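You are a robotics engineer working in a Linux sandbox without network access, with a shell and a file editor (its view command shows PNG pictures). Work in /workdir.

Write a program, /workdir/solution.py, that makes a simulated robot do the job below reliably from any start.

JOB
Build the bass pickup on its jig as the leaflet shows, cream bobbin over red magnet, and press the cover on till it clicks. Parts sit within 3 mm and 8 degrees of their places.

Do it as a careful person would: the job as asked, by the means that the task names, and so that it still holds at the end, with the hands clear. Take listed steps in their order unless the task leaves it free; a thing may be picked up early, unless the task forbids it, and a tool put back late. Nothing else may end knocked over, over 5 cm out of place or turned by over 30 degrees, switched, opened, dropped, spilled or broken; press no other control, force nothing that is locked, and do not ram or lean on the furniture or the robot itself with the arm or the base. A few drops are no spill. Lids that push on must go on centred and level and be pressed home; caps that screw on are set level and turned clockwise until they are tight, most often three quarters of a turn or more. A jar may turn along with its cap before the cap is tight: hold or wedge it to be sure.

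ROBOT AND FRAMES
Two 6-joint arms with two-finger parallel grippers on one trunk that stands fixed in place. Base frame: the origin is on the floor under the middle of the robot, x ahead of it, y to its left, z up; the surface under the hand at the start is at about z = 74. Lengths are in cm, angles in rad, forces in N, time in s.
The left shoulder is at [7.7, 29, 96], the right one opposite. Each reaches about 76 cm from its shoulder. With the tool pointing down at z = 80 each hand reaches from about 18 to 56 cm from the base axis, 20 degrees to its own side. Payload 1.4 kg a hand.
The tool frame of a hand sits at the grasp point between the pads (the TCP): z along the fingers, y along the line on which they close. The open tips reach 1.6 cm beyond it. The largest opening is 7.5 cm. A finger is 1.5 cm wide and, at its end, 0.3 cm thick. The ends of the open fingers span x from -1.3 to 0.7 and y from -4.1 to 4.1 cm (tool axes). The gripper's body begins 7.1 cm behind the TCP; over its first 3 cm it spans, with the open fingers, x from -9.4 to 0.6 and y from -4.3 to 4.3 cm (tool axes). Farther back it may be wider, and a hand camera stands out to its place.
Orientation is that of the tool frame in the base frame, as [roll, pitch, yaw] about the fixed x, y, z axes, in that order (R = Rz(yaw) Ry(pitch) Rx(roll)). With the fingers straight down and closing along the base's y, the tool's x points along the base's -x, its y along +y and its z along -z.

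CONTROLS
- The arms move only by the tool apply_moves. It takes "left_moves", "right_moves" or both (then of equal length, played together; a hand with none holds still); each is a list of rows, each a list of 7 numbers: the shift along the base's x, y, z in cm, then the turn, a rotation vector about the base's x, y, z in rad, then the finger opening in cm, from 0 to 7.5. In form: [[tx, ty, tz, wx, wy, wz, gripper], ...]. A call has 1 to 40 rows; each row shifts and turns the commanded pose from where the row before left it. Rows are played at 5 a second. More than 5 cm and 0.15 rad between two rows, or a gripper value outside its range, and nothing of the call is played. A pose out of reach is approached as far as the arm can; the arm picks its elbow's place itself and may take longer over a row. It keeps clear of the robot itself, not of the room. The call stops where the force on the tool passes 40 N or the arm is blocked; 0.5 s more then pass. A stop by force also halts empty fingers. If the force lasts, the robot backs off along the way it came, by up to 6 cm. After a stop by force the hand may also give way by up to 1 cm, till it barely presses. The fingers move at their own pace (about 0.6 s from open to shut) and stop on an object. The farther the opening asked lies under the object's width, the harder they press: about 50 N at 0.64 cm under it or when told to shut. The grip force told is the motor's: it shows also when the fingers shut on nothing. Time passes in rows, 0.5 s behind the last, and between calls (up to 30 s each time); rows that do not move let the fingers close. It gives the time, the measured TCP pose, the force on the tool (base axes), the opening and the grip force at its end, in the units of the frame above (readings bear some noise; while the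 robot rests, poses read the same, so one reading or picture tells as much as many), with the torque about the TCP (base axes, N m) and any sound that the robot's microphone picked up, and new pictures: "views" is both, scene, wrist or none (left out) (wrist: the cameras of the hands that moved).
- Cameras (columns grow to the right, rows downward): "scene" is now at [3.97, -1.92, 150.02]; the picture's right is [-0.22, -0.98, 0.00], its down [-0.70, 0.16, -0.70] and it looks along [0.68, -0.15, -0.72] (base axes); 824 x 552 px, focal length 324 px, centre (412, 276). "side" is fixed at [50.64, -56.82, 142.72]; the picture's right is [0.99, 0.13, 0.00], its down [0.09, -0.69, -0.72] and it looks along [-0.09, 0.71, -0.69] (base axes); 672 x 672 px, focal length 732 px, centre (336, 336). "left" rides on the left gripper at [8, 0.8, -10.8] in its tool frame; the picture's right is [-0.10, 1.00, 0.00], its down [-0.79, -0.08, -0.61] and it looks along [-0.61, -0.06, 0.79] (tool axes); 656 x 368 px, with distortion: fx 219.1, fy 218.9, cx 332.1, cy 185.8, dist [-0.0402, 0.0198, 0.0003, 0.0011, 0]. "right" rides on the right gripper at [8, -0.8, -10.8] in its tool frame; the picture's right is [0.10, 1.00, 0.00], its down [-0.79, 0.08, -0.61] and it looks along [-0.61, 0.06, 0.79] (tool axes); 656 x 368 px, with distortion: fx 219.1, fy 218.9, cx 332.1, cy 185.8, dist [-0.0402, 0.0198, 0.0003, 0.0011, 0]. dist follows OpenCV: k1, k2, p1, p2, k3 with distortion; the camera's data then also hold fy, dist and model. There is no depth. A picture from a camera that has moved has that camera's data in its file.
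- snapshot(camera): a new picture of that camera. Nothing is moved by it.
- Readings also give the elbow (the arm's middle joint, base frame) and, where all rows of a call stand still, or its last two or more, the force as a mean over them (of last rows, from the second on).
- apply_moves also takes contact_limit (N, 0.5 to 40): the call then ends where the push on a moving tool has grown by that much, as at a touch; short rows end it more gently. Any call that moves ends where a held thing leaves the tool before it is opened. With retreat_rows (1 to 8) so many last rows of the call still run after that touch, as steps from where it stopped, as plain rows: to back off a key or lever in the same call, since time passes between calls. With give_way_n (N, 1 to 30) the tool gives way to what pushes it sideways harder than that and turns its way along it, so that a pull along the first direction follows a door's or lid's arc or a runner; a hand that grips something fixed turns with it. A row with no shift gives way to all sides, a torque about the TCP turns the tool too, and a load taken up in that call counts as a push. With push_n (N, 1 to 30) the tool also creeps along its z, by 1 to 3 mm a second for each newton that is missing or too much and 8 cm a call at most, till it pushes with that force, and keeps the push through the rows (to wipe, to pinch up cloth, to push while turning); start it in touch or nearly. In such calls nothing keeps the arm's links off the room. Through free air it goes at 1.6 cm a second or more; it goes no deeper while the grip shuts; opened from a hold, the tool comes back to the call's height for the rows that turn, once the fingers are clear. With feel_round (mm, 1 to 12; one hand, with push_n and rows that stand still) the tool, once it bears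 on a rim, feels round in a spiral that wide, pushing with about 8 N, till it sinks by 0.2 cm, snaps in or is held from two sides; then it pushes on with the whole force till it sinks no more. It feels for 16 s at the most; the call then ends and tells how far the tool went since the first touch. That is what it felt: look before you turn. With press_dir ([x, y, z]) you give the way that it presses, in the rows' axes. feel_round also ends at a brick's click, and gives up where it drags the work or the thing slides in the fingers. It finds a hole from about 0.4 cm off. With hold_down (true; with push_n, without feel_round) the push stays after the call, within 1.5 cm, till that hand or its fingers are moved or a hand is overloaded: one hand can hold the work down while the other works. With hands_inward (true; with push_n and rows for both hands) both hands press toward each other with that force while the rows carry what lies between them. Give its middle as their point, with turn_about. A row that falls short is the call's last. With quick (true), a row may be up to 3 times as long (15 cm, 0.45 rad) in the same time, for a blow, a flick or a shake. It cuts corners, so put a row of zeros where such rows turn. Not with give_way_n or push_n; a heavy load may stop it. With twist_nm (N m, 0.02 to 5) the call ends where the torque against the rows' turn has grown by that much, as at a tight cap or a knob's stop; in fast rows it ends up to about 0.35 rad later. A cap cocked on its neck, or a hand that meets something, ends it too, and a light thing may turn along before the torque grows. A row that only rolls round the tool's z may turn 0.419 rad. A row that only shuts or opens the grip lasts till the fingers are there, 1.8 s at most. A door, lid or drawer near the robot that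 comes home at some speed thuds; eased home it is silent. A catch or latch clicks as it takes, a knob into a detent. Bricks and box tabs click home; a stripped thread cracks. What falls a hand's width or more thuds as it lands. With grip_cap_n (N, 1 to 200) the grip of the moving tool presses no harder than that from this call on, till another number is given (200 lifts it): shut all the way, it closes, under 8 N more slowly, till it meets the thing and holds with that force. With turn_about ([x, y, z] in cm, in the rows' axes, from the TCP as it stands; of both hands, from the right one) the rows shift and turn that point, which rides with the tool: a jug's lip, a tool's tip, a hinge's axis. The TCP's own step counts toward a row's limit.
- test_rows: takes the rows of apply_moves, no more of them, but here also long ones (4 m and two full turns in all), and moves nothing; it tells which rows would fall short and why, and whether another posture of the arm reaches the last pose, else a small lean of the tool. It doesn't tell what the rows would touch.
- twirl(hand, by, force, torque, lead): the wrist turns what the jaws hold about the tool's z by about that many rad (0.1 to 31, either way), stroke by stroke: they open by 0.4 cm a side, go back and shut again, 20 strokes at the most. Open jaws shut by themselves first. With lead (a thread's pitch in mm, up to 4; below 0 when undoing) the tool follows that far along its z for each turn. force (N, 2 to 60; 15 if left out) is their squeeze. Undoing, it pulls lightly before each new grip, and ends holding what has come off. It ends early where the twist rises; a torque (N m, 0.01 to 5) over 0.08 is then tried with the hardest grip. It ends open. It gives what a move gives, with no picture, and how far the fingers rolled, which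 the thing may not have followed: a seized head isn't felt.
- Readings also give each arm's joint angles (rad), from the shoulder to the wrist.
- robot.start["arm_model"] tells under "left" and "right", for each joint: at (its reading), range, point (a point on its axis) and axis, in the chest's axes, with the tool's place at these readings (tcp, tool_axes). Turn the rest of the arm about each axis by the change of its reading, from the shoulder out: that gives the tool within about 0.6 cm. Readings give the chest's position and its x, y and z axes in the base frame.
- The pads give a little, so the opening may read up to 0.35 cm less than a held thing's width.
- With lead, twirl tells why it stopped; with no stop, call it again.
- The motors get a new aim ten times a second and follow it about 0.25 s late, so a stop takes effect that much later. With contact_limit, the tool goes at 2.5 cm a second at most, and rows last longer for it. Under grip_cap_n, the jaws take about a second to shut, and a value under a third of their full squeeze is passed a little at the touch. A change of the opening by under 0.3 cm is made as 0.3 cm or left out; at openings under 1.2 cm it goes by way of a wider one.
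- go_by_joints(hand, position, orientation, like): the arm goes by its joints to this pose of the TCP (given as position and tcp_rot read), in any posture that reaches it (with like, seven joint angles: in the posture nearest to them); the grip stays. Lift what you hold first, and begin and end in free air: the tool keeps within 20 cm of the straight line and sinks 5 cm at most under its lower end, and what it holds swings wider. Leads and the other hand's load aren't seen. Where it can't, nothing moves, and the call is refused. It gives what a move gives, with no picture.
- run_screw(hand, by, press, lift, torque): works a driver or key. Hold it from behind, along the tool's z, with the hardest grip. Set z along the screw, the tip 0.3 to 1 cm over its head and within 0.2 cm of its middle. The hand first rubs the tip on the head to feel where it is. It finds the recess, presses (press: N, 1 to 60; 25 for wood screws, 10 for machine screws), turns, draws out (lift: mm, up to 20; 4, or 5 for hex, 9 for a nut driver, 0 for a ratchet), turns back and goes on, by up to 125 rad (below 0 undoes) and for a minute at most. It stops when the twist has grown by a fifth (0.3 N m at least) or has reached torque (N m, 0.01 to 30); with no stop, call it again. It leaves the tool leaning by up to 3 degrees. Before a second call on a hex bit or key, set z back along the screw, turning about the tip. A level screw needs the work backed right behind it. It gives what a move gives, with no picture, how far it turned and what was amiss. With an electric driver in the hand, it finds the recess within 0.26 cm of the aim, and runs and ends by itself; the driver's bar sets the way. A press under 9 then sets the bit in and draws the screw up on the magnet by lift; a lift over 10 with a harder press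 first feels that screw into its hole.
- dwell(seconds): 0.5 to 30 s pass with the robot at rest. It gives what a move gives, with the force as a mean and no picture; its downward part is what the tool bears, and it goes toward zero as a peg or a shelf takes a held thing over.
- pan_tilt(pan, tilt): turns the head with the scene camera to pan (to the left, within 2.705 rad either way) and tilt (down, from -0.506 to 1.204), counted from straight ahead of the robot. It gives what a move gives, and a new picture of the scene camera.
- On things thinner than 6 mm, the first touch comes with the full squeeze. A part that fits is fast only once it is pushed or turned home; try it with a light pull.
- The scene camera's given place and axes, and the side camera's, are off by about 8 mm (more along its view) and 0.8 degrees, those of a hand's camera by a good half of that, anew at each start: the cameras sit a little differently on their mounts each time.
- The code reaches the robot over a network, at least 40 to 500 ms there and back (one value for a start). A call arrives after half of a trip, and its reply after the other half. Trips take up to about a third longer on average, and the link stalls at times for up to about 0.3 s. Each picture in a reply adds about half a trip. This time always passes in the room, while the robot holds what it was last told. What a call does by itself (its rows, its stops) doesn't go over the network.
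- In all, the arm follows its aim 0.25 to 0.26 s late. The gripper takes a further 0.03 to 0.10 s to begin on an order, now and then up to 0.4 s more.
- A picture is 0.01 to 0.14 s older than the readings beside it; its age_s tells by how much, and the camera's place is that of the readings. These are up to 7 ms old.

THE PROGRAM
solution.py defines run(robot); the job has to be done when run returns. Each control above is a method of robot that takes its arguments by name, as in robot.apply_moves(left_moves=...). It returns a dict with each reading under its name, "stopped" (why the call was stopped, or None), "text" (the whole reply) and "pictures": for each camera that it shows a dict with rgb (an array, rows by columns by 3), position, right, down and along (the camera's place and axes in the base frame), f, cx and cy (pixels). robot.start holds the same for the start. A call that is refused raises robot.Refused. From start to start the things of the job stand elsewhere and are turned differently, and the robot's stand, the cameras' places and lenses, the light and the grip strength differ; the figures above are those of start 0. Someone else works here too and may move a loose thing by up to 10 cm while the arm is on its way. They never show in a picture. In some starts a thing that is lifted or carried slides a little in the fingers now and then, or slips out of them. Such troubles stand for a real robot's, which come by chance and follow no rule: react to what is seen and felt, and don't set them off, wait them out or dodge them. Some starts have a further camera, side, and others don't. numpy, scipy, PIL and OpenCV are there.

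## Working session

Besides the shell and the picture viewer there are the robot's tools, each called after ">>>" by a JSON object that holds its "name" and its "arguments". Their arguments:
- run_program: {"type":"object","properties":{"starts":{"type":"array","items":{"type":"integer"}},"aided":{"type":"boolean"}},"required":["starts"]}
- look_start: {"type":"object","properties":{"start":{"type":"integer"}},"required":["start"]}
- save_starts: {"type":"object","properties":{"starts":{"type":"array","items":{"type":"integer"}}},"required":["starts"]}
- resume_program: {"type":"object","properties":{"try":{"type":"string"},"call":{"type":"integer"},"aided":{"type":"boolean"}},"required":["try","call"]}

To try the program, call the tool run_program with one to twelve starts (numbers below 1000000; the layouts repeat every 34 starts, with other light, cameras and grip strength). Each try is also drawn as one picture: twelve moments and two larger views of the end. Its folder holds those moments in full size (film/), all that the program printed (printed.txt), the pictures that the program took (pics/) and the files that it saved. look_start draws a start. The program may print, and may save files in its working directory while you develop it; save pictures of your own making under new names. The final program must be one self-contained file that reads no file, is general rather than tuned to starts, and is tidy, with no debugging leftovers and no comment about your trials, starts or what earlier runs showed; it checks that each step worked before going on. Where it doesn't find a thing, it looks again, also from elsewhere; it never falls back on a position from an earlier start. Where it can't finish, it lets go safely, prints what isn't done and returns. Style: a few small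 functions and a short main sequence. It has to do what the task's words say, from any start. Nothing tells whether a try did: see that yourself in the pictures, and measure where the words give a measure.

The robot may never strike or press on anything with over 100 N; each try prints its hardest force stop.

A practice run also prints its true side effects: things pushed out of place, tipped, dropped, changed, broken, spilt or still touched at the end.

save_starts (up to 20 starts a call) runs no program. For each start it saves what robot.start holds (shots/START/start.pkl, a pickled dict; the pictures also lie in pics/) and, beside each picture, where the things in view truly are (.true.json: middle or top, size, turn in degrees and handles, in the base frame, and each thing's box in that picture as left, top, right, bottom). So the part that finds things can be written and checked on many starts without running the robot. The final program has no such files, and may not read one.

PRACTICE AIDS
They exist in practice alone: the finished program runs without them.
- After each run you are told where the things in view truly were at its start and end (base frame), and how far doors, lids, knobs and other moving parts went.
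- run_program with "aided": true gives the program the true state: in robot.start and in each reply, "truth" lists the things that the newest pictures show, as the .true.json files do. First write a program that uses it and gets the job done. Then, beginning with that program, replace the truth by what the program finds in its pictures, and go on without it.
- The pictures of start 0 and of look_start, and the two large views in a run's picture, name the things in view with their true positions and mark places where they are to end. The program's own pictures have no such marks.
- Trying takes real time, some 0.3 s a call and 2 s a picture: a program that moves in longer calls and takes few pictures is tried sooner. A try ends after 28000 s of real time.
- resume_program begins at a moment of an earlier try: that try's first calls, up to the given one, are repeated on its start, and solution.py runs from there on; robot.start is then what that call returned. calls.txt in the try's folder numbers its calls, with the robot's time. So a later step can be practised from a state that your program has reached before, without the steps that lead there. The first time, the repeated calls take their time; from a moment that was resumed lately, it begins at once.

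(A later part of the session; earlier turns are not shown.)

```bash
cd /workdir; wc -l src/*.py; cat src/d_job.py
```

```text
  195 src/a_geom.py
  244 src/b_vision.py
  201 src/c_arm.py
  317 src/d_job.py
  356 src/e_work.py
 1313 total


# ------------------------------------------------------------------- bench

AHEAD = np.array([46, 3, TABLE])
SURVEY = [(-2, -12, 8, 90, 33), (-6, -8, 13, 30, 18), (-9, -4, 11, -30, 18)]  # the right hand's place from the jig, yaw and lean


def distance(points, T, corners):
    """How far the nearest point stays outside the box with these corners at pose T."""
    local = apply(inv(T), points)
    return np.maximum(corners.min(0) - local, local - corners.max(0)).max(1).min()


def in_line(camera, T, height):
    """The pose at that height which the camera sees in the same direction as T."""
    return pose((T[:3, 3] - camera) * (height - T[2, 3]) / (T[2, 3] - camera[2])) @ T


def upright(part, T):
    """The roll that brings the z of a part at pose T nearest to up, and its size in the rolled axes."""
    rolls = [spin(0, angle) for angle in (0, 90, 180, 270)] + [spin(1, 90), spin(1, -90)]
    roll = max(rolls, key=lambda turn: (T @ turn)[2, 2])
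    return roll, abs(roll[:3, :3].T @ part.size)


class Bench:
    """What is known of the things on the bench."""

    def __init__(self, robot):
        self.robot = robot
        self.hands = Hand(robot, "left"), Hand(robot, "right")
        self.jig, self.tray, self.rest = (Thing(name, name) for name in ("jig", "tray", "rest"))
        self.parts, self.amplifier, self.surveyed = [], [], None
        plate = self.add("plate", "plate", self.jig, 0, 0, 1.125)
        self.add("red", "magnet", plate, 0, 1.1, 0.425)
        self.add("blue", "magnet", plate, 0, -1.1, 0.425)
        cream = self.add("cream", "bobbin", plate, 0, 1.1, 1.325)
        black = self.add("black", "bobbin", plate, 0, -1.1, 1.325)
        self.poles = [self.add("pole", "pole", bobbin, x, 0, 0.3, -65) for bobbin in (black, cream) for x in POLE_X[::-1]]
        self.cover = self.add("cover", "cover", plate, 0, 0, 1.175)
        self.things = [self.jig, self.tray, self.rest] + self.parts
        self.jig.fixed = True

    def add(self, name, kind, base, x, y, z, yaw=0):
        part = Thing(name, kind)
        part.base, part.offset = base, level(x, y, z, yaw)
        self.parts.append(part)
        return part

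    def room(self, points, *without):
        """How far these points stay from the table and all that stands on it."""
        boxes = [(t.pose, box) for t in self.things if not t.holder and t not in without for box in t.boxes]
        return min(points[:, 2].min() - TABLE, *(distance(points, *box) for box in boxes + self.amplifier))

    def effort(self, hand, tool, part=None, room=0.8):
        """How awkward the pose is for the hand; infinite unless it keeps that room from all but the part."""
        return hand.effort(tool) if self.room(apply(tool, hand.bulk()), part) > room else np.inf

    def travel(self, hand, target, **options):
        """Go to the target by the lowest way that is clear."""
        start, (goal, miss) = hand.command - hand.sag, hand.joints(target)
        if miss > 1.5:
            raise Mishap("the place is out of reach")
        loads = [apply(t.pose, frame_points(*t.size)) for t in self.parts if t.holder is hand]
        points = np.vstack([hand.bulk(), finger_points(hand.opening), *loads])
        ways, low = [], min(hand.pose[2, 3], target[2, 3])
        for height in low + np.array([0, 1.5, 3, 5, 8, 12, 17, 22]):
            tops = [hand.joints(raised(hand.at(q), max(height - hand.at(q)[2, 3], 0)), q)[0] for q in (start, goal)]
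            clear = min(self.room(apply(hand.at(q), points)) for q in np.linspace(*tops, 30))
            ways.append((clear, hand.route([start, *tops] + [goal] * 4)))
            if clear > min(1.2 + 0.06 * norm(gap(hand.pose, target)[:3]), 3):
                break
        hand.play(max(ways, key=lambda way: way[0])[1] + hand.sag, **options)

    def park(self, *hands):
        """Out of the head camera's way, and high over everything."""
        for hand in hands:
            rest = pose((24, 34 * hand.sign, 102)) @ attitude(0, 0)
            if norm(hand.pose[:3, 3] - rest[:3, 3]) > 4:
                self.travel(hand, rest)
                hand.restate()

    def call(self, hand):
        """Make way for this hand."""
        self.park(*(other for other in self.hands if other is not hand))

    def overview(self, pan=0.0, tilt=1.0):
        self.park(*self.hands)
        return View(self.robot.pan_tilt(pan=pan, tilt=tilt)["pictures"]["scene"])

    def find_fixtures(self, view):
        """The jig with its red side, the tray with its poles, the magnets' rest and the amplifier."""
        hulls = []
        for thing in self.jig, self.tray, self.rest:
            thing.pose, thing.match = find(view, view.pose, thing, AHEAD + thing.size[2] / 2 * UP, 28, hulls)
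            hulls.append(apply(inv(view.pose) @ thing.pose, 1.15 * thing.hull))
        labels = apply(inv(view.pose) @ self.jig.pose, [(x, y, 1) for y in (3.7, -3.7) for x in np.linspace(-1.5, 1.5, 9)])
        redness = view.tints(view.project(labels).reshape(2, -1, 2))[..., 1].mean(1)
        self.jig.pose = self.jig.pose @ spin(2, 180 * (redness[1] > redness[0]))
        sockets = apply(self.tray.pose, list(product((5.4, 1.8, -1.8, -5.4), (1.9, -1.9), [0.925])))
        for pole, socket in zip(self.poles, sorted(sockets, key=lambda p: 2 * p[0] + p[1])):
            pole.pose = level(*socket, heading(self.jig.pose @ pole.offset))
        grid, alike = colour_map(view, view.pose, "amplifier", AHEAD + 5 * UP, 45)
        red = cv2.morphologyEx(np.uint8((alike > 0.6) & (grid[..., 0] < 66)), cv2.MORPH_OPEN, np.ones((4, 4)))
        _, blobs, stats, _ = cv2.connectedComponentsWithStats(red)
        if len(stats) > 1 and stats[1:, 4].max() * CELL ** 2 > 20:
            chassis = grid[blobs == 1 + stats[1:, 4].argmax()]
            end = chassis[abs(chassis[:, 1]).argmin(), 1]
            self.amplifier = [(pose((chassis[:, 0].max(), end + np.copysign(16, end), TABLE)), box) for box in BOXES["amplifier"]]

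    def find_parts(self, view):
        boxes = [(t.pose, 1.1 * t.hull) for t in self.things if t.fixed and t.kind not in ("jig", "plate")]
        hulls = [apply(inv(view.pose) @ T, box) for T, box in boxes + self.amplifier]
        for part in self.parts:
            if not part.fixed and part.kind != "pole":
                rise = dict(plate=1.2, magnet=0.3).get(part.kind, 0) + part.size[2] / 2
                part.pose, part.match = find(view, view.pose, part, AHEAD + rise * UP, 28, hulls)

    def hulls(self, hand, without):
        """The hulls of the hand and of all things but one, in the hand camera's frame."""
        others = [self.jig, self.tray] if without.kind == "cover" else [t for t in self.things if t is not without]
        hulls = [apply(hand.sees(t) @ t.pose, t.hull) for t in others if t.holder in (None, hand)]
        if without.name == "blue" and without.holder:  # it can't be told from the blue tray behind it
            hulls.append(0.1 * apply(hand.sees(self.tray) @ self.tray.pose, self.tray.hull * (1.1, 1.2, 1.5)))
        return hand.hulls() + hulls

    def landmarks(self, hand, things):
        """The hand's newest picture as a shot of those of the things that stand fast."""
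        edges = [carried(t.pose, visible(t, hand.sees(t) @ t.pose, self.hulls(hand, t)))
                 for t in things if t.fixed and t.kind != "magnet"]
        return hand.view, np.vstack(edges), lambda T: inv(T @ hand.eye)

    def orient(self, hand):
        """Correct the hand's pose by the landmarks. False if the picture doesn't show them."""
        usual = hand.bias_cov
        for things, slack, enough in ((self.things, 1, 25), ((self.jig, self.tray), 5, 60)):
            hand.loosen(slack)
            found = fit([self.landmarks(hand, things)], hand.pose, hand.cov)
            hand.view.oriented = found.match > 0.45 and found.seen >= enough
            if hand.view.oriented:
                hand.learn(found.pose, found.cov)
                return True
        hand.bias_cov = usual
        hand.loosen(1)
        return False

    def orient_roughly(self, hand):
        """The same for a hand that may be some centimetres from where it is read."""
        shot, cov = self.landmarks(hand, self.things), doubt(0.6, 0.6, 0.8, 3, 3, 3)
        fits = [fit([shot], pose((x, y, 0)) @ hand.pose, cov) for x, y in product(np.linspace(-4.5, 4.5, 7), repeat=2)]
        best = max(fits, key=lambda found: found.match * found.seen)
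        if best.match > 0.6:
            hand.learn(best.pose, 9 * best.cov)
        return best.match > 0.6

    def sight(self, hand, thing):
        """The hand's view, the way from the thing's frame of reference to the camera's, and what may hide the thing."""
        if hand.view is None:
            hand.hold(look=True)
        if hand.view.oriented is None:
            self.orient(hand)
        return hand.view, hand.sees(thing), self.hulls(hand, thing)

    def look(self, hand, thing, cov):
        """Measure the thing in the hand's picture, about where it is taken to be."""
        sights, wide = [self.sight(hand, thing)], cov + doubt(0.4, 0.4, 0.1, 1, 1, 1)
        return (measure(thing, sights, (thing.pose, cov if hand.view.oriented else wide, 0))
                or thing.kind != "pole" and measure(thing, sights, (thing.pose, 3 * wide, 0)))

    def search(self, hand, thing, reach):
        """The thing's level pose by its colour in the hand's newest picture, or None."""
        camera = hand.pose @ hand.eye
        guess, score = find(hand.view, camera, thing, thing.pose[:3, 3], reach, hand.hulls())
        return guess @ spin(2, 180 * (guess[:3, 0] @ thing.pose[:3, 0] < 0)) if score > 0.25 else None

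    def viewpoint(self, hand, thing, aside=0):
        """The cost and the pose of the hand's best view of the thing from above, or from farther toward the other hand."""
        away = thing.pose[:3, 3] - hand.points[1]
        above = level(*thing.pose[:3, 3], np.degrees(np.arctan2(away[1], away[0])))
        views = {back: above @ pose((-back, -aside * hand.sign, 8 + back / 2)) @ attitude(0, 12 + 2 * back)
                 for back in range(11, -1, -1)}
        return min(((self.effort(hand, T, room=2) + 0.5 * back, T) for back, T in views.items()), key=first)

    def look_from(self, hand, tool, thing):
        self.travel(hand, tool, grip=7.5)
        return self.sight(hand, thing)

    def near_sights(self, hand, part):
        """Call the hand; one that has just let go of the part has a close sight of it."""
        self.call(hand)
        near = part.taken and part.kind != "cover" and norm(hand.pose[:3, 3] - part.pose[:3, 3]) < 6
        return [self.sight(hand, part)] if near else []

    def is_free(self, part, T):
        """Whether the part could be at this pose, without sticking in the jig or the cover."""
        foot = T[None, :3, 3] - (part.size[2] / 2 - 0.3) * UP
        return all(distance(foot, solid.pose, solid.hull) > 0 for solid in (self.jig, self.cover) if solid is not part)

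    def spot(self, part):
        """Measure a part that may have been moved, and may lie at any height or on its edge. False if it isn't there."""
        hand = min(self.hands, key=lambda h: self.viewpoint(h, part)[0] + 2 * (h.pose[2, 3] > 98))
        cost, above = self.viewpoint(hand, part)
        if cost == np.inf:
            return False
        sights = self.near_sights(hand, part) + [self.look_from(hand, above, part)]
        guess, camera, seat = self.search(hand, part, 11), (hand.pose @ hand.eye)[:3, 3], part.seats()[0]
        if guess is None:
            return False
        part.pose = guess
        cost, beside = self.viewpoint(hand, part, 10)
        if part.kind == "magnet" and len(sights) == 1 and cost < np.inf:
            sights.append(self.look_from(hand, beside, part))
            self.look(hand, self.rest, doubt(0.4, 0.4, 0, 0, 0, 3))
        floors = [TABLE, TABLE + 1, TABLE + 2, seat[2, 3] + 0.2 - part.size[2] / 2]
        rolls = dict(magnet=(0, 90), bobbin=(0, 25, -25)).get(part.kind, [0])
        lies = [in_line(camera, guess, floor + part.size[2] / 2 + abs(roll) / 300) @ spin(0, roll)
                for floor, roll in product(floors, rolls)]
        options = [(T, doubt(0.4, 0.4, 0.3, 7, 7, 4), 0.05 * (5 < tilt(T) < 45)) for T in lies]
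        options.append((lies[0], doubt(0.4, 0.4, 0.06, 0.2, 0.2, 4), -0.1))
        options = [option for option in options if self.is_free(part, option[0])]
        if norm(lies[-1][:2, 3] - seat[:2, 3]) < 1.5:
            options.append((seat, doubt(0.1, 0.1, 0.03, 0.1, 0.1, 0.7), -0.1))
        if not options or not measure(part, sights, *options):
            return False
        roll = upright(part, part.pose)[0]
        if 0.5 < tilt(part.pose @ roll) < 4:
            measure(part, sights, (level(*part.pose[:3, 3], heading(part.pose)) @ inv(roll), doubt(0.2, 0.2, 0.2, 0.2, 0.2, 2), 0))
        return True

    def survey(self, pole):
        """Sights of the jig and all round it."""
        hand = self.hands[1]
        sights = self.near_sights(hand, pole)
        self.surveyed = [self.look_from(hand, pose(self.jig.pose[:3, 3] + place) @ attitude(yaw, lean), pole)
                         for *place, yaw, lean in SURVEY]
        return self.surveyed + sights

    def surface(self):
        """A grid of the places about the jig at which a pole may come to lie."""
        grid = level_grid(np.r_[0.7 * self.jig.pose[:2, 3] + 0.3 * self.tray.pose[:2, 3], TABLE + 0.5], 22)
        for thing in self.things:
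            if thing.fixed and thing.kind != "pole":
                over = (abs(apply(inv(thing.pose), grid)[..., :2]) < thing.size[:2] / 2).all(-1)
                grid[over, 2] = thing.pose[2, 3] + thing.size[2] / 2 + 0.5
        return grid

    def spot_pole(self, pole, sights):
        """Measure a pole: in a free hole or socket, or wherever else the bench has changed since it stood in the tray."""
        (socket, old), grid, seat, cover = pole.before, self.surface(), pole.seats()[0], self.cover
        rim = block(*cover.size[:2] + 0.5, -1, 1)
        change = differences(grid, [(view, frame, hulls + [0.8 * apply(frame @ cover.pose, rim)]) for view, frame, hulls in old], sights)

        def away(T):
            return norm(grid[..., :2] - T[:2, 3], axis=-1)

        def odds(T):
            changed = change.flat[away(T).argmin()]
            return 2 * (0.12 - changed if T is socket else changed)

        nests = [p.seats()[0] for p in self.poles if not p.fixed] + [p.before[0] for p in self.poles if p.before]
        nests += [raised(seat, 0.4), raised(seat, 0.8)]
        options = [(T, doubt(0.06, 0.06, 0.1, 1, 1, 0), -odds(T) - 0.05) for T in nests if odds(T) > 0.05]
        enough = 0.3 if norm(pole.pose[:3, 3] - seat[:3, 3]) < 0.9 else 0.42  # less where it was let go in its hole
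        if options and measure(pole, sights, *options) and pole.match > enough:
            return True
        change[away(socket) < 1.2] *= 0.5
        stand = spin(2, heading(seat))
        lies = [(raised(stand, 0.4), doubt(0.3, 0.3, 0.03, 0.1, 0.1, 0), 0), (stand, doubt(0.3, 0.3, 0.2, 12, 12, 0), 0.08)]
        lies += [(spin(2, yaw) @ spin(1, 90), doubt(0.25, 0.25, 0.08, 3, 3, 8), 0) for yaw in range(0, 180, 20)]
        for _ in range(3):
            place = pose(grid.reshape(-1, 3)[change.argmax()])
            options += [(place @ T, cov, handicap - odds(place)) for T, cov, handicap in lies]
            change[away(place) < 0.8] = 0
        return measure(pole, sights, *options)

    def locate_pole(self, pole):
        """Note how the bench looks while the pole is in the tray; after that, find it. Any free hole may become its own."""
        if pole.before is None:
            pole.before = pole.pose, self.surveyed or self.survey(pole)
        elif not self.spot_pole(pole, self.survey(pole)):
            raise Mishap("it is nowhere to be seen")
        for other in self.poles:
            if not other.fixed and norm(other.seats()[0][:3, 3] - pole.pose[:3, 3]) < 0.4:
                pole.base, pole.offset, other.base, other.offset = other.base, other.offset, pole.base, pole.offset

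    def locate(self, part):
        """Look for the part where it was last seen, then all over the bench, and on the jig."""
        if part.kind == "pole":
            return self.locate_pole(part)
        if self.spot(part):
            return
        for pan in (0, 0.35, -0.35):
            self.find_parts(self.overview(pan))
            if self.spot(part):
                return
        part.pose = part.seats()[0]
        if not self.spot(part):
            raise Mishap("it is nowhere to be seen")

    def calibrate(self, hand):
        """Find how the camera sits on the hand from the fingers, and the hand's errors from the jig."""
        self.call(hand)
        found = False
        for k, (yaw, lean) in enumerate([(-10, 15), (40, 10), (-70, 25)]):
            self.travel(hand, pose(self.jig.pose[:3, 3] + (-7, 7 * hand.sign, 12)) @ attitude(yaw * hand.sign, lean), look=True)
            if k == 0:
                hand.eye = fit([(hand.view, finger_edges(hand.opening), inv)], hand.eye, doubt(0.4, 0.4, 0.55, 0.4, 0.4, 0.4)).pose
            found = (found or self.orient_roughly(hand)) and (self.orient(hand) or found)
        return found

    def measure_tray(self, hand):
        before = self.tray.pose
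        self.tray.fixed = self.look(hand, self.tray, doubt(0.5, 0.5, 0, 0, 0, 3))
        for pole in self.poles:
            pole.pose = self.tray.pose @ inv(before) @ pole.pose
        return self.tray.fixed
```

```bash
cd /workdir; cat src/e_work.py
```

```text
# ---------------------------------------------------------------- planning

GRIP_DEPTH = dict(plate=0.55, magnet=0.42, bobbin=0.42, pole=0.55, cover=0.4)
# Heights over the seat: where a part hovers clear of all, where its landing aims, and below which it is in.
LANDING = dict(plate=(1.25, 0.65, 0.7), magnet=(1.55, 0.1, 0.22), bobbin=(1.15, 0.5, 0.58), pole=(1.6, 0.8, 0.7), cover=(2.6, 1.3, 1.4))
ON_BOBBIN = 1.22  # the height over its seat of a pole that has missed its hole
# A part that lands beside its place slides away from the shoulder under the push, so it lands this much short.
SHORT = dict(plate=0.04, magnet=0.0, bobbin=0.06, pole=0.16, cover=0.12)


def is_toppled(part, T):
    return part.kind == "pole" and tilt(T) > 45


def span(part, grasp):
    """The opening at which the fingers go over the part."""
    width = np.ptp(apply(inv(grasp), part.hull)[:, 1])
    return 6.0 if part.kind == "cover" else min(width, part.size[1] + 1) + 1


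def grasps(part, T, askew):
    """Poses of the tool in the frame of a part at pose T, each with its cost, the best first."""
    roll, size = upright(part, T)
    height = size[2] / 2 - GRIP_DEPTH[part.kind]
    if part.kind == "cover":  # too far off to be spanned from the side: the fingertips go into two opposite holes
        return [(abs(lean - 39) / 10, pose((0, 0, height)) @ attitude(turn + diagonal, lean) @ pose(-CORNER))
                for lean, diagonal, turn in product((38, 43, 33, 48, 28), (-20.6, 20.6), (90, -90))]
    holds = [(0, 0, 0)]  # along the part, skew and cant
    if is_toppled(part, T):  # only a hold near its end lets it be stood up
        height, holds = -0.27, [(-0.4, 0, 0)] + [(0, skew, 0) for skew in range(-42, 43, 14)]
    elif part.kind != "pole":
        slants = [(0, 0)] + askew * [(0, 12), (0, -12), (0, 24), (0, -24), *product((20, -20), (12, -12))]
        holds = [(along, *slant) for along in [0, 0.6, -0.6, 1.2, -1.2, 1.8, -1.8] + [2.6, -2.6] * askew for slant in slants]
    elif askew:
        holds = [(0, skew, 0) for skew in range(-75, 91, 15)]
    options = [(abs(lean - 32) / 12 + abs(along) + abs(skew) / (25 if part.kind == "pole" else 6) + abs(cant) / 4,
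                roll @ spin(2, turn) @ pose((along, 0, height)) @ spin(0, cant) @ attitude(skew, lean) @ pose(-CORNER))
               for turn, lean, (along, skew, cant) in product((0, 180), [*range(-10, 50, 5), 42.5], holds)]
    return sorted(options, key=first)


def set_down_effort(bench, hand, part, tool, room=0.8):
    """How awkward it is to set the part down with the tool there; infinite if the fingertips would reach the table first."""
    return bench.effort(hand, tool, part, room) if apply(tool, TIPS)[:, 2].min() > TABLE + 0.12 * (part.kind == "pole") else np.inf


def choose(bench, part, T, goals, askew=False):
    """The cost, the hand and the grasp of the best way to carry the part from pose T to one of the goals."""
    best, touched = (np.inf, None, None), [part] + [part.base] * (part.kind != "pole")
    for (cost, grasp), hand in product(grasps(part, T, askew), bench.hands):
        tool, cost = T @ grasp, cost + 0.3 * (hand.side == "left")
        if cost > best[0]:
            continue
        room = bench.room(np.maximum(apply(tool, finger_points(span(part, grasp))), (-99, -99, TABLE + 0.2)), *touched)
        cost += 0.7 * sum(norm(gap(tool, missed) * (1, 1, 1, 5, 5, 5)) < 1 for missed in part.missed)
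        cost += 0 if room > 0.1 else 40 - 60 * room if room > -0.3 else np.inf
        if cost < best[0]:
            cost += 0.5 * bench.effort(hand, tool, part)
        if cost < best[0]:
            cost += min((extra + set_down_effort(bench, hand, part, goal @ grasp) for extra, goal in goals), default=np.inf)
            best = min(best, (cost, hand, grasp), key=first)
    return best


def spare_places(bench, part):
    """Two free places on the table where the right hand can take the part."""
    margin, tool = frame_points(part.size[0] + 2, part.size[1] + 4, 0.1), attitude(0, 45) @ pose(-CORNER)
    steps = sorted(product(range(11, 26, 2), range(-10, 10, 2)), key=lambda step: np.hypot(step[0] - 15, step[1] - 1))
    spots = (bench.jig.pose @ level(y, x, part.size[2] / 2 - 1, heading(part.offset)) for x, y in steps)
    free = (T for T in spots if bench.room(apply(raised(T, 0.3), margin), part) > 0.25
            and min(bench.effort(bench.hands[1], T @ spin(2, turn) @ tool, part, 1.2) for turn in (0, 180)) < 1)
    return list(islice(free, 2))


def spare_poses(part, places):
    """Ways to set the part down there, each with its cost.

    A magnet on its edge goes down aslant, to fall flat. A toppled pole is stood up, or else laid ready for that.
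    """
    T, lies = part.holder.pose @ part.pose if part.holder else part.pose, [(0, np.eye(4))]
    if part.kind == "magnet" and (part.holder.opening < 0.85 if part.holder else tilt(T) > 45):
        lies = [(0, pose((0, 0, 0.4)) @ spin(0, roll)) for roll in (48, -48, 132, -132)]
    elif is_toppled(part, T):
        lies = [(0, level(0, 0, 0.07, yaw) @ spin(1, pitch) @ spin(0, flip))
                for yaw, pitch, flip in product((85, 100), (10, -10), (0, 180))]
        lies += [(6, level(0, 0, -0.42, yaw) @ spin(1, 90)) for yaw in (-30, 60)]
    return [(cost, place @ spin(2, turn) @ lie) for place, turn, (cost, lie) in product(places, (0, 180), lies)]


def plan(bench, part):
    """A hand, a grasp, and whether they bring the part to its seat or only to a spare place.

    A magnet always goes by way of a spare place, where a hand sees it and the jig together.
    """
    seats, cost = [(0, T) for T in part.seats()], np.inf
    if tilt(part.pose) < 45 and (part.taken or part.kind != "magnet"):
        cost, hand, grasp = choose(bench, part, part.pose, seats)
    places = spare_places(bench, part) if cost > 2.5 else []
    if places:
        there, *way = choose(bench, part, part.pose, spare_poses(part, places), part.kind in ("magnet", "pole") or tilt(part.pose) > 8)
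        if 1.5 + 0.3 * there + min(choose(bench, part, places[0], seats)[0], 30) < cost:
            return *way, False
    if cost == np.inf:
        raise Mishap("no grasp reaches it")
    return hand, grasp, True


# ---------------------------------------------------------------- handling

FRESH = doubt(0.08, 0.05, 0.08, 1.0, 0.6, 1.0)  # how a part may sit in the fingers: just taken, or held
SNUG = doubt(0.02, 0.02, 0.02, 0.3, 0.3, 0.3)


def is_seated(part, strict):
    """Strictly, a magnet must lie well between its ribs; the cover is seated here before it is pressed."""
    step, corners = part.misfit()
    if strict and part.kind == "magnet" and abs(corners[:, 1]).max() > 0.135:
        return False
    return norm(step[:2]) < 0.26 and abs(corners[:, 2].max()) < (0.5 if part.kind == "cover" else 0.2) and norm(step[3:]) < 0.09


def check_grip(bench, hand, part, cov=SNUG):
    """Measure how the part sits between the fingers."""
    if hand.opening < part.size[1:].min() * 0.5:
        raise Mishap("it is not in the hand")
    usual, before, sights = part.match, part.pose, [bench.sight(hand, part)]
    plain, down = part.kind != "pole", np.r_[hand.pose[2, :3], 0, 0, 0]
    slid = doubt(0.03 + 0.3 * plain, 0.04, 0.03 + 0.3 * plain, 0.7, 4, 0.7) + 0.2 ** 2 * np.outer(down, down)
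    measure(part, sights, (before, cov, 0), (before, slid, 0.12))
    if plain and part.match < 0.7 * usual:
        steps = RNG.multivariate_normal(np.zeros(6), np.diag([0.6, 0, 0.6, 0, 0.2, 0]) ** 2, 14)
        measure(part, sights, (part.pose, cov, 0), *[(nudge(before, step), slid, 0.15) for step in steps])


def squared(part, T):
    """Shutting fingers bring a part at pose T midway between them, and turn it till it lies flat on their pads."""
    axis = max(np.r_[T[:3, :3].T, -T[:3, :3].T], key=lambda v: v[1])
    turn = unit(np.cross(axis, (0, 1, 0))) * np.arccos(min(axis[1], 1)) * (part.kind != "cover")
    T = pose(CORNER, turn) @ pose(-CORNER) @ T
    return pose((0, -T[1, 3], 0)) @ T


def pick(bench, part):
    """Take the part. True if the grasp is one that reaches its seat."""
    hand, grasp, direct = plan(bench, part)
    part.missed.append(part.pose @ grasp)
    bench.call(hand)
    bench.travel(hand, raised(part.pose @ grasp, 3.5), grip=span(part, grasp), look=True)
    if not bench.look(hand, part, doubt(0.2, 0.2, 0.08, 0.4, 0.4, 1.5)):
        raise Mishap("it is not where it was seen")
    hand.ease(raised(part.pose @ grasp, GRIP_DEPTH[part.kind] + 0.8 + 0.2 * is_toppled(part, part.pose)), 0.4)
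    if not bench.look(hand, part, doubt(0.12, 0.12, 0.06, 0.3, 0.3, 1)):
        raise Mishap("it is not where it was seen")
    hand.ease(part.pose @ grasp, 0.11, lift=0.8)
    part.pose, part.holder, part.taken = squared(part, inv(hand.pose) @ part.pose), hand, True
    hand.hold(4, grip=0)
    hand.rise(2.2, look=True)
    check_grip(bench, hand, part, FRESH)
    part.missed.pop()
    return direct


def release(hand, part):
    """Take the strain off the arm, open the fingers a little and draw them up."""
    part.pose, part.holder = hand.pose @ part.pose, None
    hand.relax()
    hand.hold(2, grip=hand.opening + (0.65 if part.kind == "pole" else 0.9))
    hand.rise(2.5)


def put_aside(bench, hand, part):
    """Set the part down on the table, level if the hand can."""
    tools = [(cost + abs(pitch) / 2, raised(T, abs(np.radians(pitch)) * part.size[0] / 2) @ spin(1, pitch) @ inv(part.pose))
             for cost, T in spare_poses(part, spare_places(bench, part)) for pitch in (0, 8, -8, 20, -20, 35, -35)]
    ways = [(cost - tilt(tool) / 30 + set_down_effort(bench, hand, part, tool, 0.4), tool) for cost, tool in tools]
    cost, tool = min(ways, key=first, default=(np.inf, None))
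    if cost == np.inf:
        raise Mishap("there is no place to set it down")
    bench.travel(hand, raised(tool, 3), look=True)
    bench.orient(hand)
    hand.settle(raised(tool, 1.5))
    hand.ease(raised(tool, 0.8), 0.3)
    hand.sink(min(hand.pose[2, 3] - tool[2, 3] - 0.1, 0.8), 1.5)
    release(hand, part)


def hover(bench, hand, part, aim, aside):
    """Settle over the part's seat till the picture shows it that far aside. False if it never does."""
    for tolerance in (0.06, 0.07, 0.09, 0.12, 0.2):
        hand.settle(aim(LANDING[part.kind][0], aside), look=True)
        check_grip(bench, hand, part)
        if hand.view.oriented and norm(part.misfit()[0][:2] - aside) < tolerance:
            return True
    return False


def insert(bench, hand, part):
    """Land the part on its place again and again, till it slips in. False if it never does."""
    side = np.argmin([bench.effort(hand, T @ inv(part.pose), part, 0.4) for T in part.seats()])

    def aim(height, aside=(0, 0)):
        return pose((*aside, height)) @ part.seats()[side] @ inv(part.pose)

    def well_held():
        too_deep = part.kind == "magnet" and apply(inv(part.pose), CORNER)[2] < -0.25
        return bench.effort(hand, aim(0), part, 0.4) < 7 and not too_deep

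    if not well_held():
        return False
    high, low, home = LANDING[part.kind]
    bench.travel(hand, aim(high + 1.5), look=True)
    check_grip(bench, hand, part)
    hand.settle(aim(high + 0.6))
    lead = -SHORT[part.kind] * unit(hand.pose[:2, 3] - hand.points[1, :2])
    sweep = unit((hand.pose @ hand.eye)[:2, 2]) * (part.kind not in ("magnet", "pole"))  # the camera is least sure of depth
    for attempt, depth in enumerate((0, 0, 0.1, -0.1, 0.2, -0.2, 0.1, -0.1)):
        if not well_held():
            break
        if not hover(bench, hand, part, aim, lead + depth * sweep + RNG.normal(0, min(0.03 * attempt, 0.06), 2)):
            continue
        hand.sink(max(part.misfit()[0][2] - low, 0.2), 2, look=True)
        if not bench.orient(hand):
            continue
        step, corners = part.misfit()
        if corners[:, 2].max() < home and norm(step[:2]) < 0.5 and (part.kind != "magnet" or abs(corners[:, 1]).max() < 0.1):
            return True
        if part.kind == "magnet":
            lead = np.clip(lead - 0.5 * step[:2], -0.2, 0.2)
        elif part.kind == "pole" and abs(step[2] - ON_BOBBIN) < 0.25:  # its known height tells how far it is from the camera
            ray = part.pose[:3, 3] - hand.eye[:3, 3]
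            part.pose = pose(0.8 * ray * (ON_BOBBIN - step[2]) / (hand.pose[2, :3] @ ray)) @ part.pose
    hand.rise(2)
    return False


def press(bench, part, force, along=0.0):
    """Push on the part's top with the shut fingertips, harder and harder up to that force. True at a click."""
    top = part.pose @ pose((along, 0, part.size[2] / 2 + 0.1))
    hands = sorted(bench.hands, key=lambda hand: hand.pose[2, 3])
    tools = ((hand, top @ attitude(yaw, lean) @ pose(-CORNER)) for hand, lean, yaw in product(hands, range(20, 50, 4), (90, -90)))
    hand, tool = next((way for way in tools if bench.effort(*way, part) < 0.7), (None, None))
    if hand is None:
        raise Mishap("it can't be reached to be pressed")
    bench.call(hand)
    bench.travel(hand, raised(tool, 2.5), grip=0, look=True)
    bench.orient(hand)
    hand.ease(raised(tool, 0.8), 0.15)
    hand.clicked = False
    hand.sink(0.8, 2)
    for _ in range(2, force, 2):
        hand.play([hand.command + hand.strain(2)] * 2)
        if hand.clicked:
            break
    hand.relax()
    hand.rise(2.5)
    return hand.clicked


def fasten(part):
    """From now on the part is a landmark."""
    seat = part.seats()[0]
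    yaw = heading(seat) + (heading(part.pose) - heading(seat) + 90) % 180 - 90
    part.pose, part.fixed = level(*part.pose[:2, 3], seat[2, 3], yaw), True


def get_clear(bench, part):
    """After a mishap: note if the part has left the hand, and lift the hands."""
    hand = part.holder
    if hand and hand.opening < 0.3:
        part.pose, part.holder = level(*hand.pose[:2, 3], TABLE + part.size[2] / 2, 0), None
    for hand in bench.hands:
        if hand.pose[2, 3] < TABLE + 8:
            hand.rise(3)


def install(bench, part):
    """Bring the part to its seat, in as many tries as it takes."""
    trouble = pressed = direct = False
    for attempt in range(16):
        try:
            if trouble:
                get_clear(bench, part)
            trouble = False
            if not part.holder:
                bench.locate(part)
                if is_seated(part, attempt < 5):
                    return fasten(part)
                pressed = not pressed and part.kind != "magnet" and tilt(part.pose) < 15 and norm(part.misfit()[0][:2]) < 0.26
                if pressed:
                    press(bench, part, 6)
                    continue
                direct = pick(bench, part)
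            if direct and insert(bench, part.holder, part):
                release(part.holder, part)
            else:
                put_aside(bench, part.holder, part)
        except Mishap as mishap:
            print(f"{part.name}: {mishap}; trying again")
            trouble = True
    raise Mishap(f"the {part.name} does not go into its place")


def prepare(bench):
    """Find the things with the head, from another angle if need be, and calibrate both hands on the jig."""
    left, right = bench.hands
    for pan in (0, 0.3, -0.3):
        with suppress(Mishap):
            view = bench.overview(pan)
            bench.find_fixtures(view)
            bench.find_parts(view)
            if min(bench.jig.match, bench.tray.match) > 0.25 and bench.calibrate(right) and bench.measure_tray(right):
                if bench.calibrate(left):
                    return
    raise Mishap("the jig and the tray can't be made out")


def snap_home(bench, cover):
    """Press the cover on till it clicks: in the middle, else toward its ends."""
    for along in (0, 2, -2, 0):
        try:
            if press(bench, cover, 28, along):
                return
        except Mishap as mishap:
            print(f"cover: {mishap}; trying again")
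            get_clear(bench, cover)
        if any(hand.clicked for hand in bench.hands):
            return
    raise Mishap("the cover is on, but no click was heard")


def withdraw(bench):
    """Set down whatever is still held, and take the hands away."""
    for part in bench.parts:
        with suppress(Mishap):
            if part.holder:
                get_clear(bench, part)
            if part.holder:
                put_aside(bench, part.holder, part)
    for hand in bench.hands:
        with suppress(Mishap):
            bench.park(hand)


def run(robot):
    bench = Bench(robot)
    try:
        prepare(bench)
        for part in bench.parts:
            install(bench, part)
        snap_home(bench, bench.cover)
        print("The pickup is built and its cover has clicked.")
    except Mishap as mishap:
        print(f"Not done: {mishap}. Not in place:", ", ".join(part.name for part in bench.parts if not part.fixed) or "nothing")
    withdraw(bench)
```

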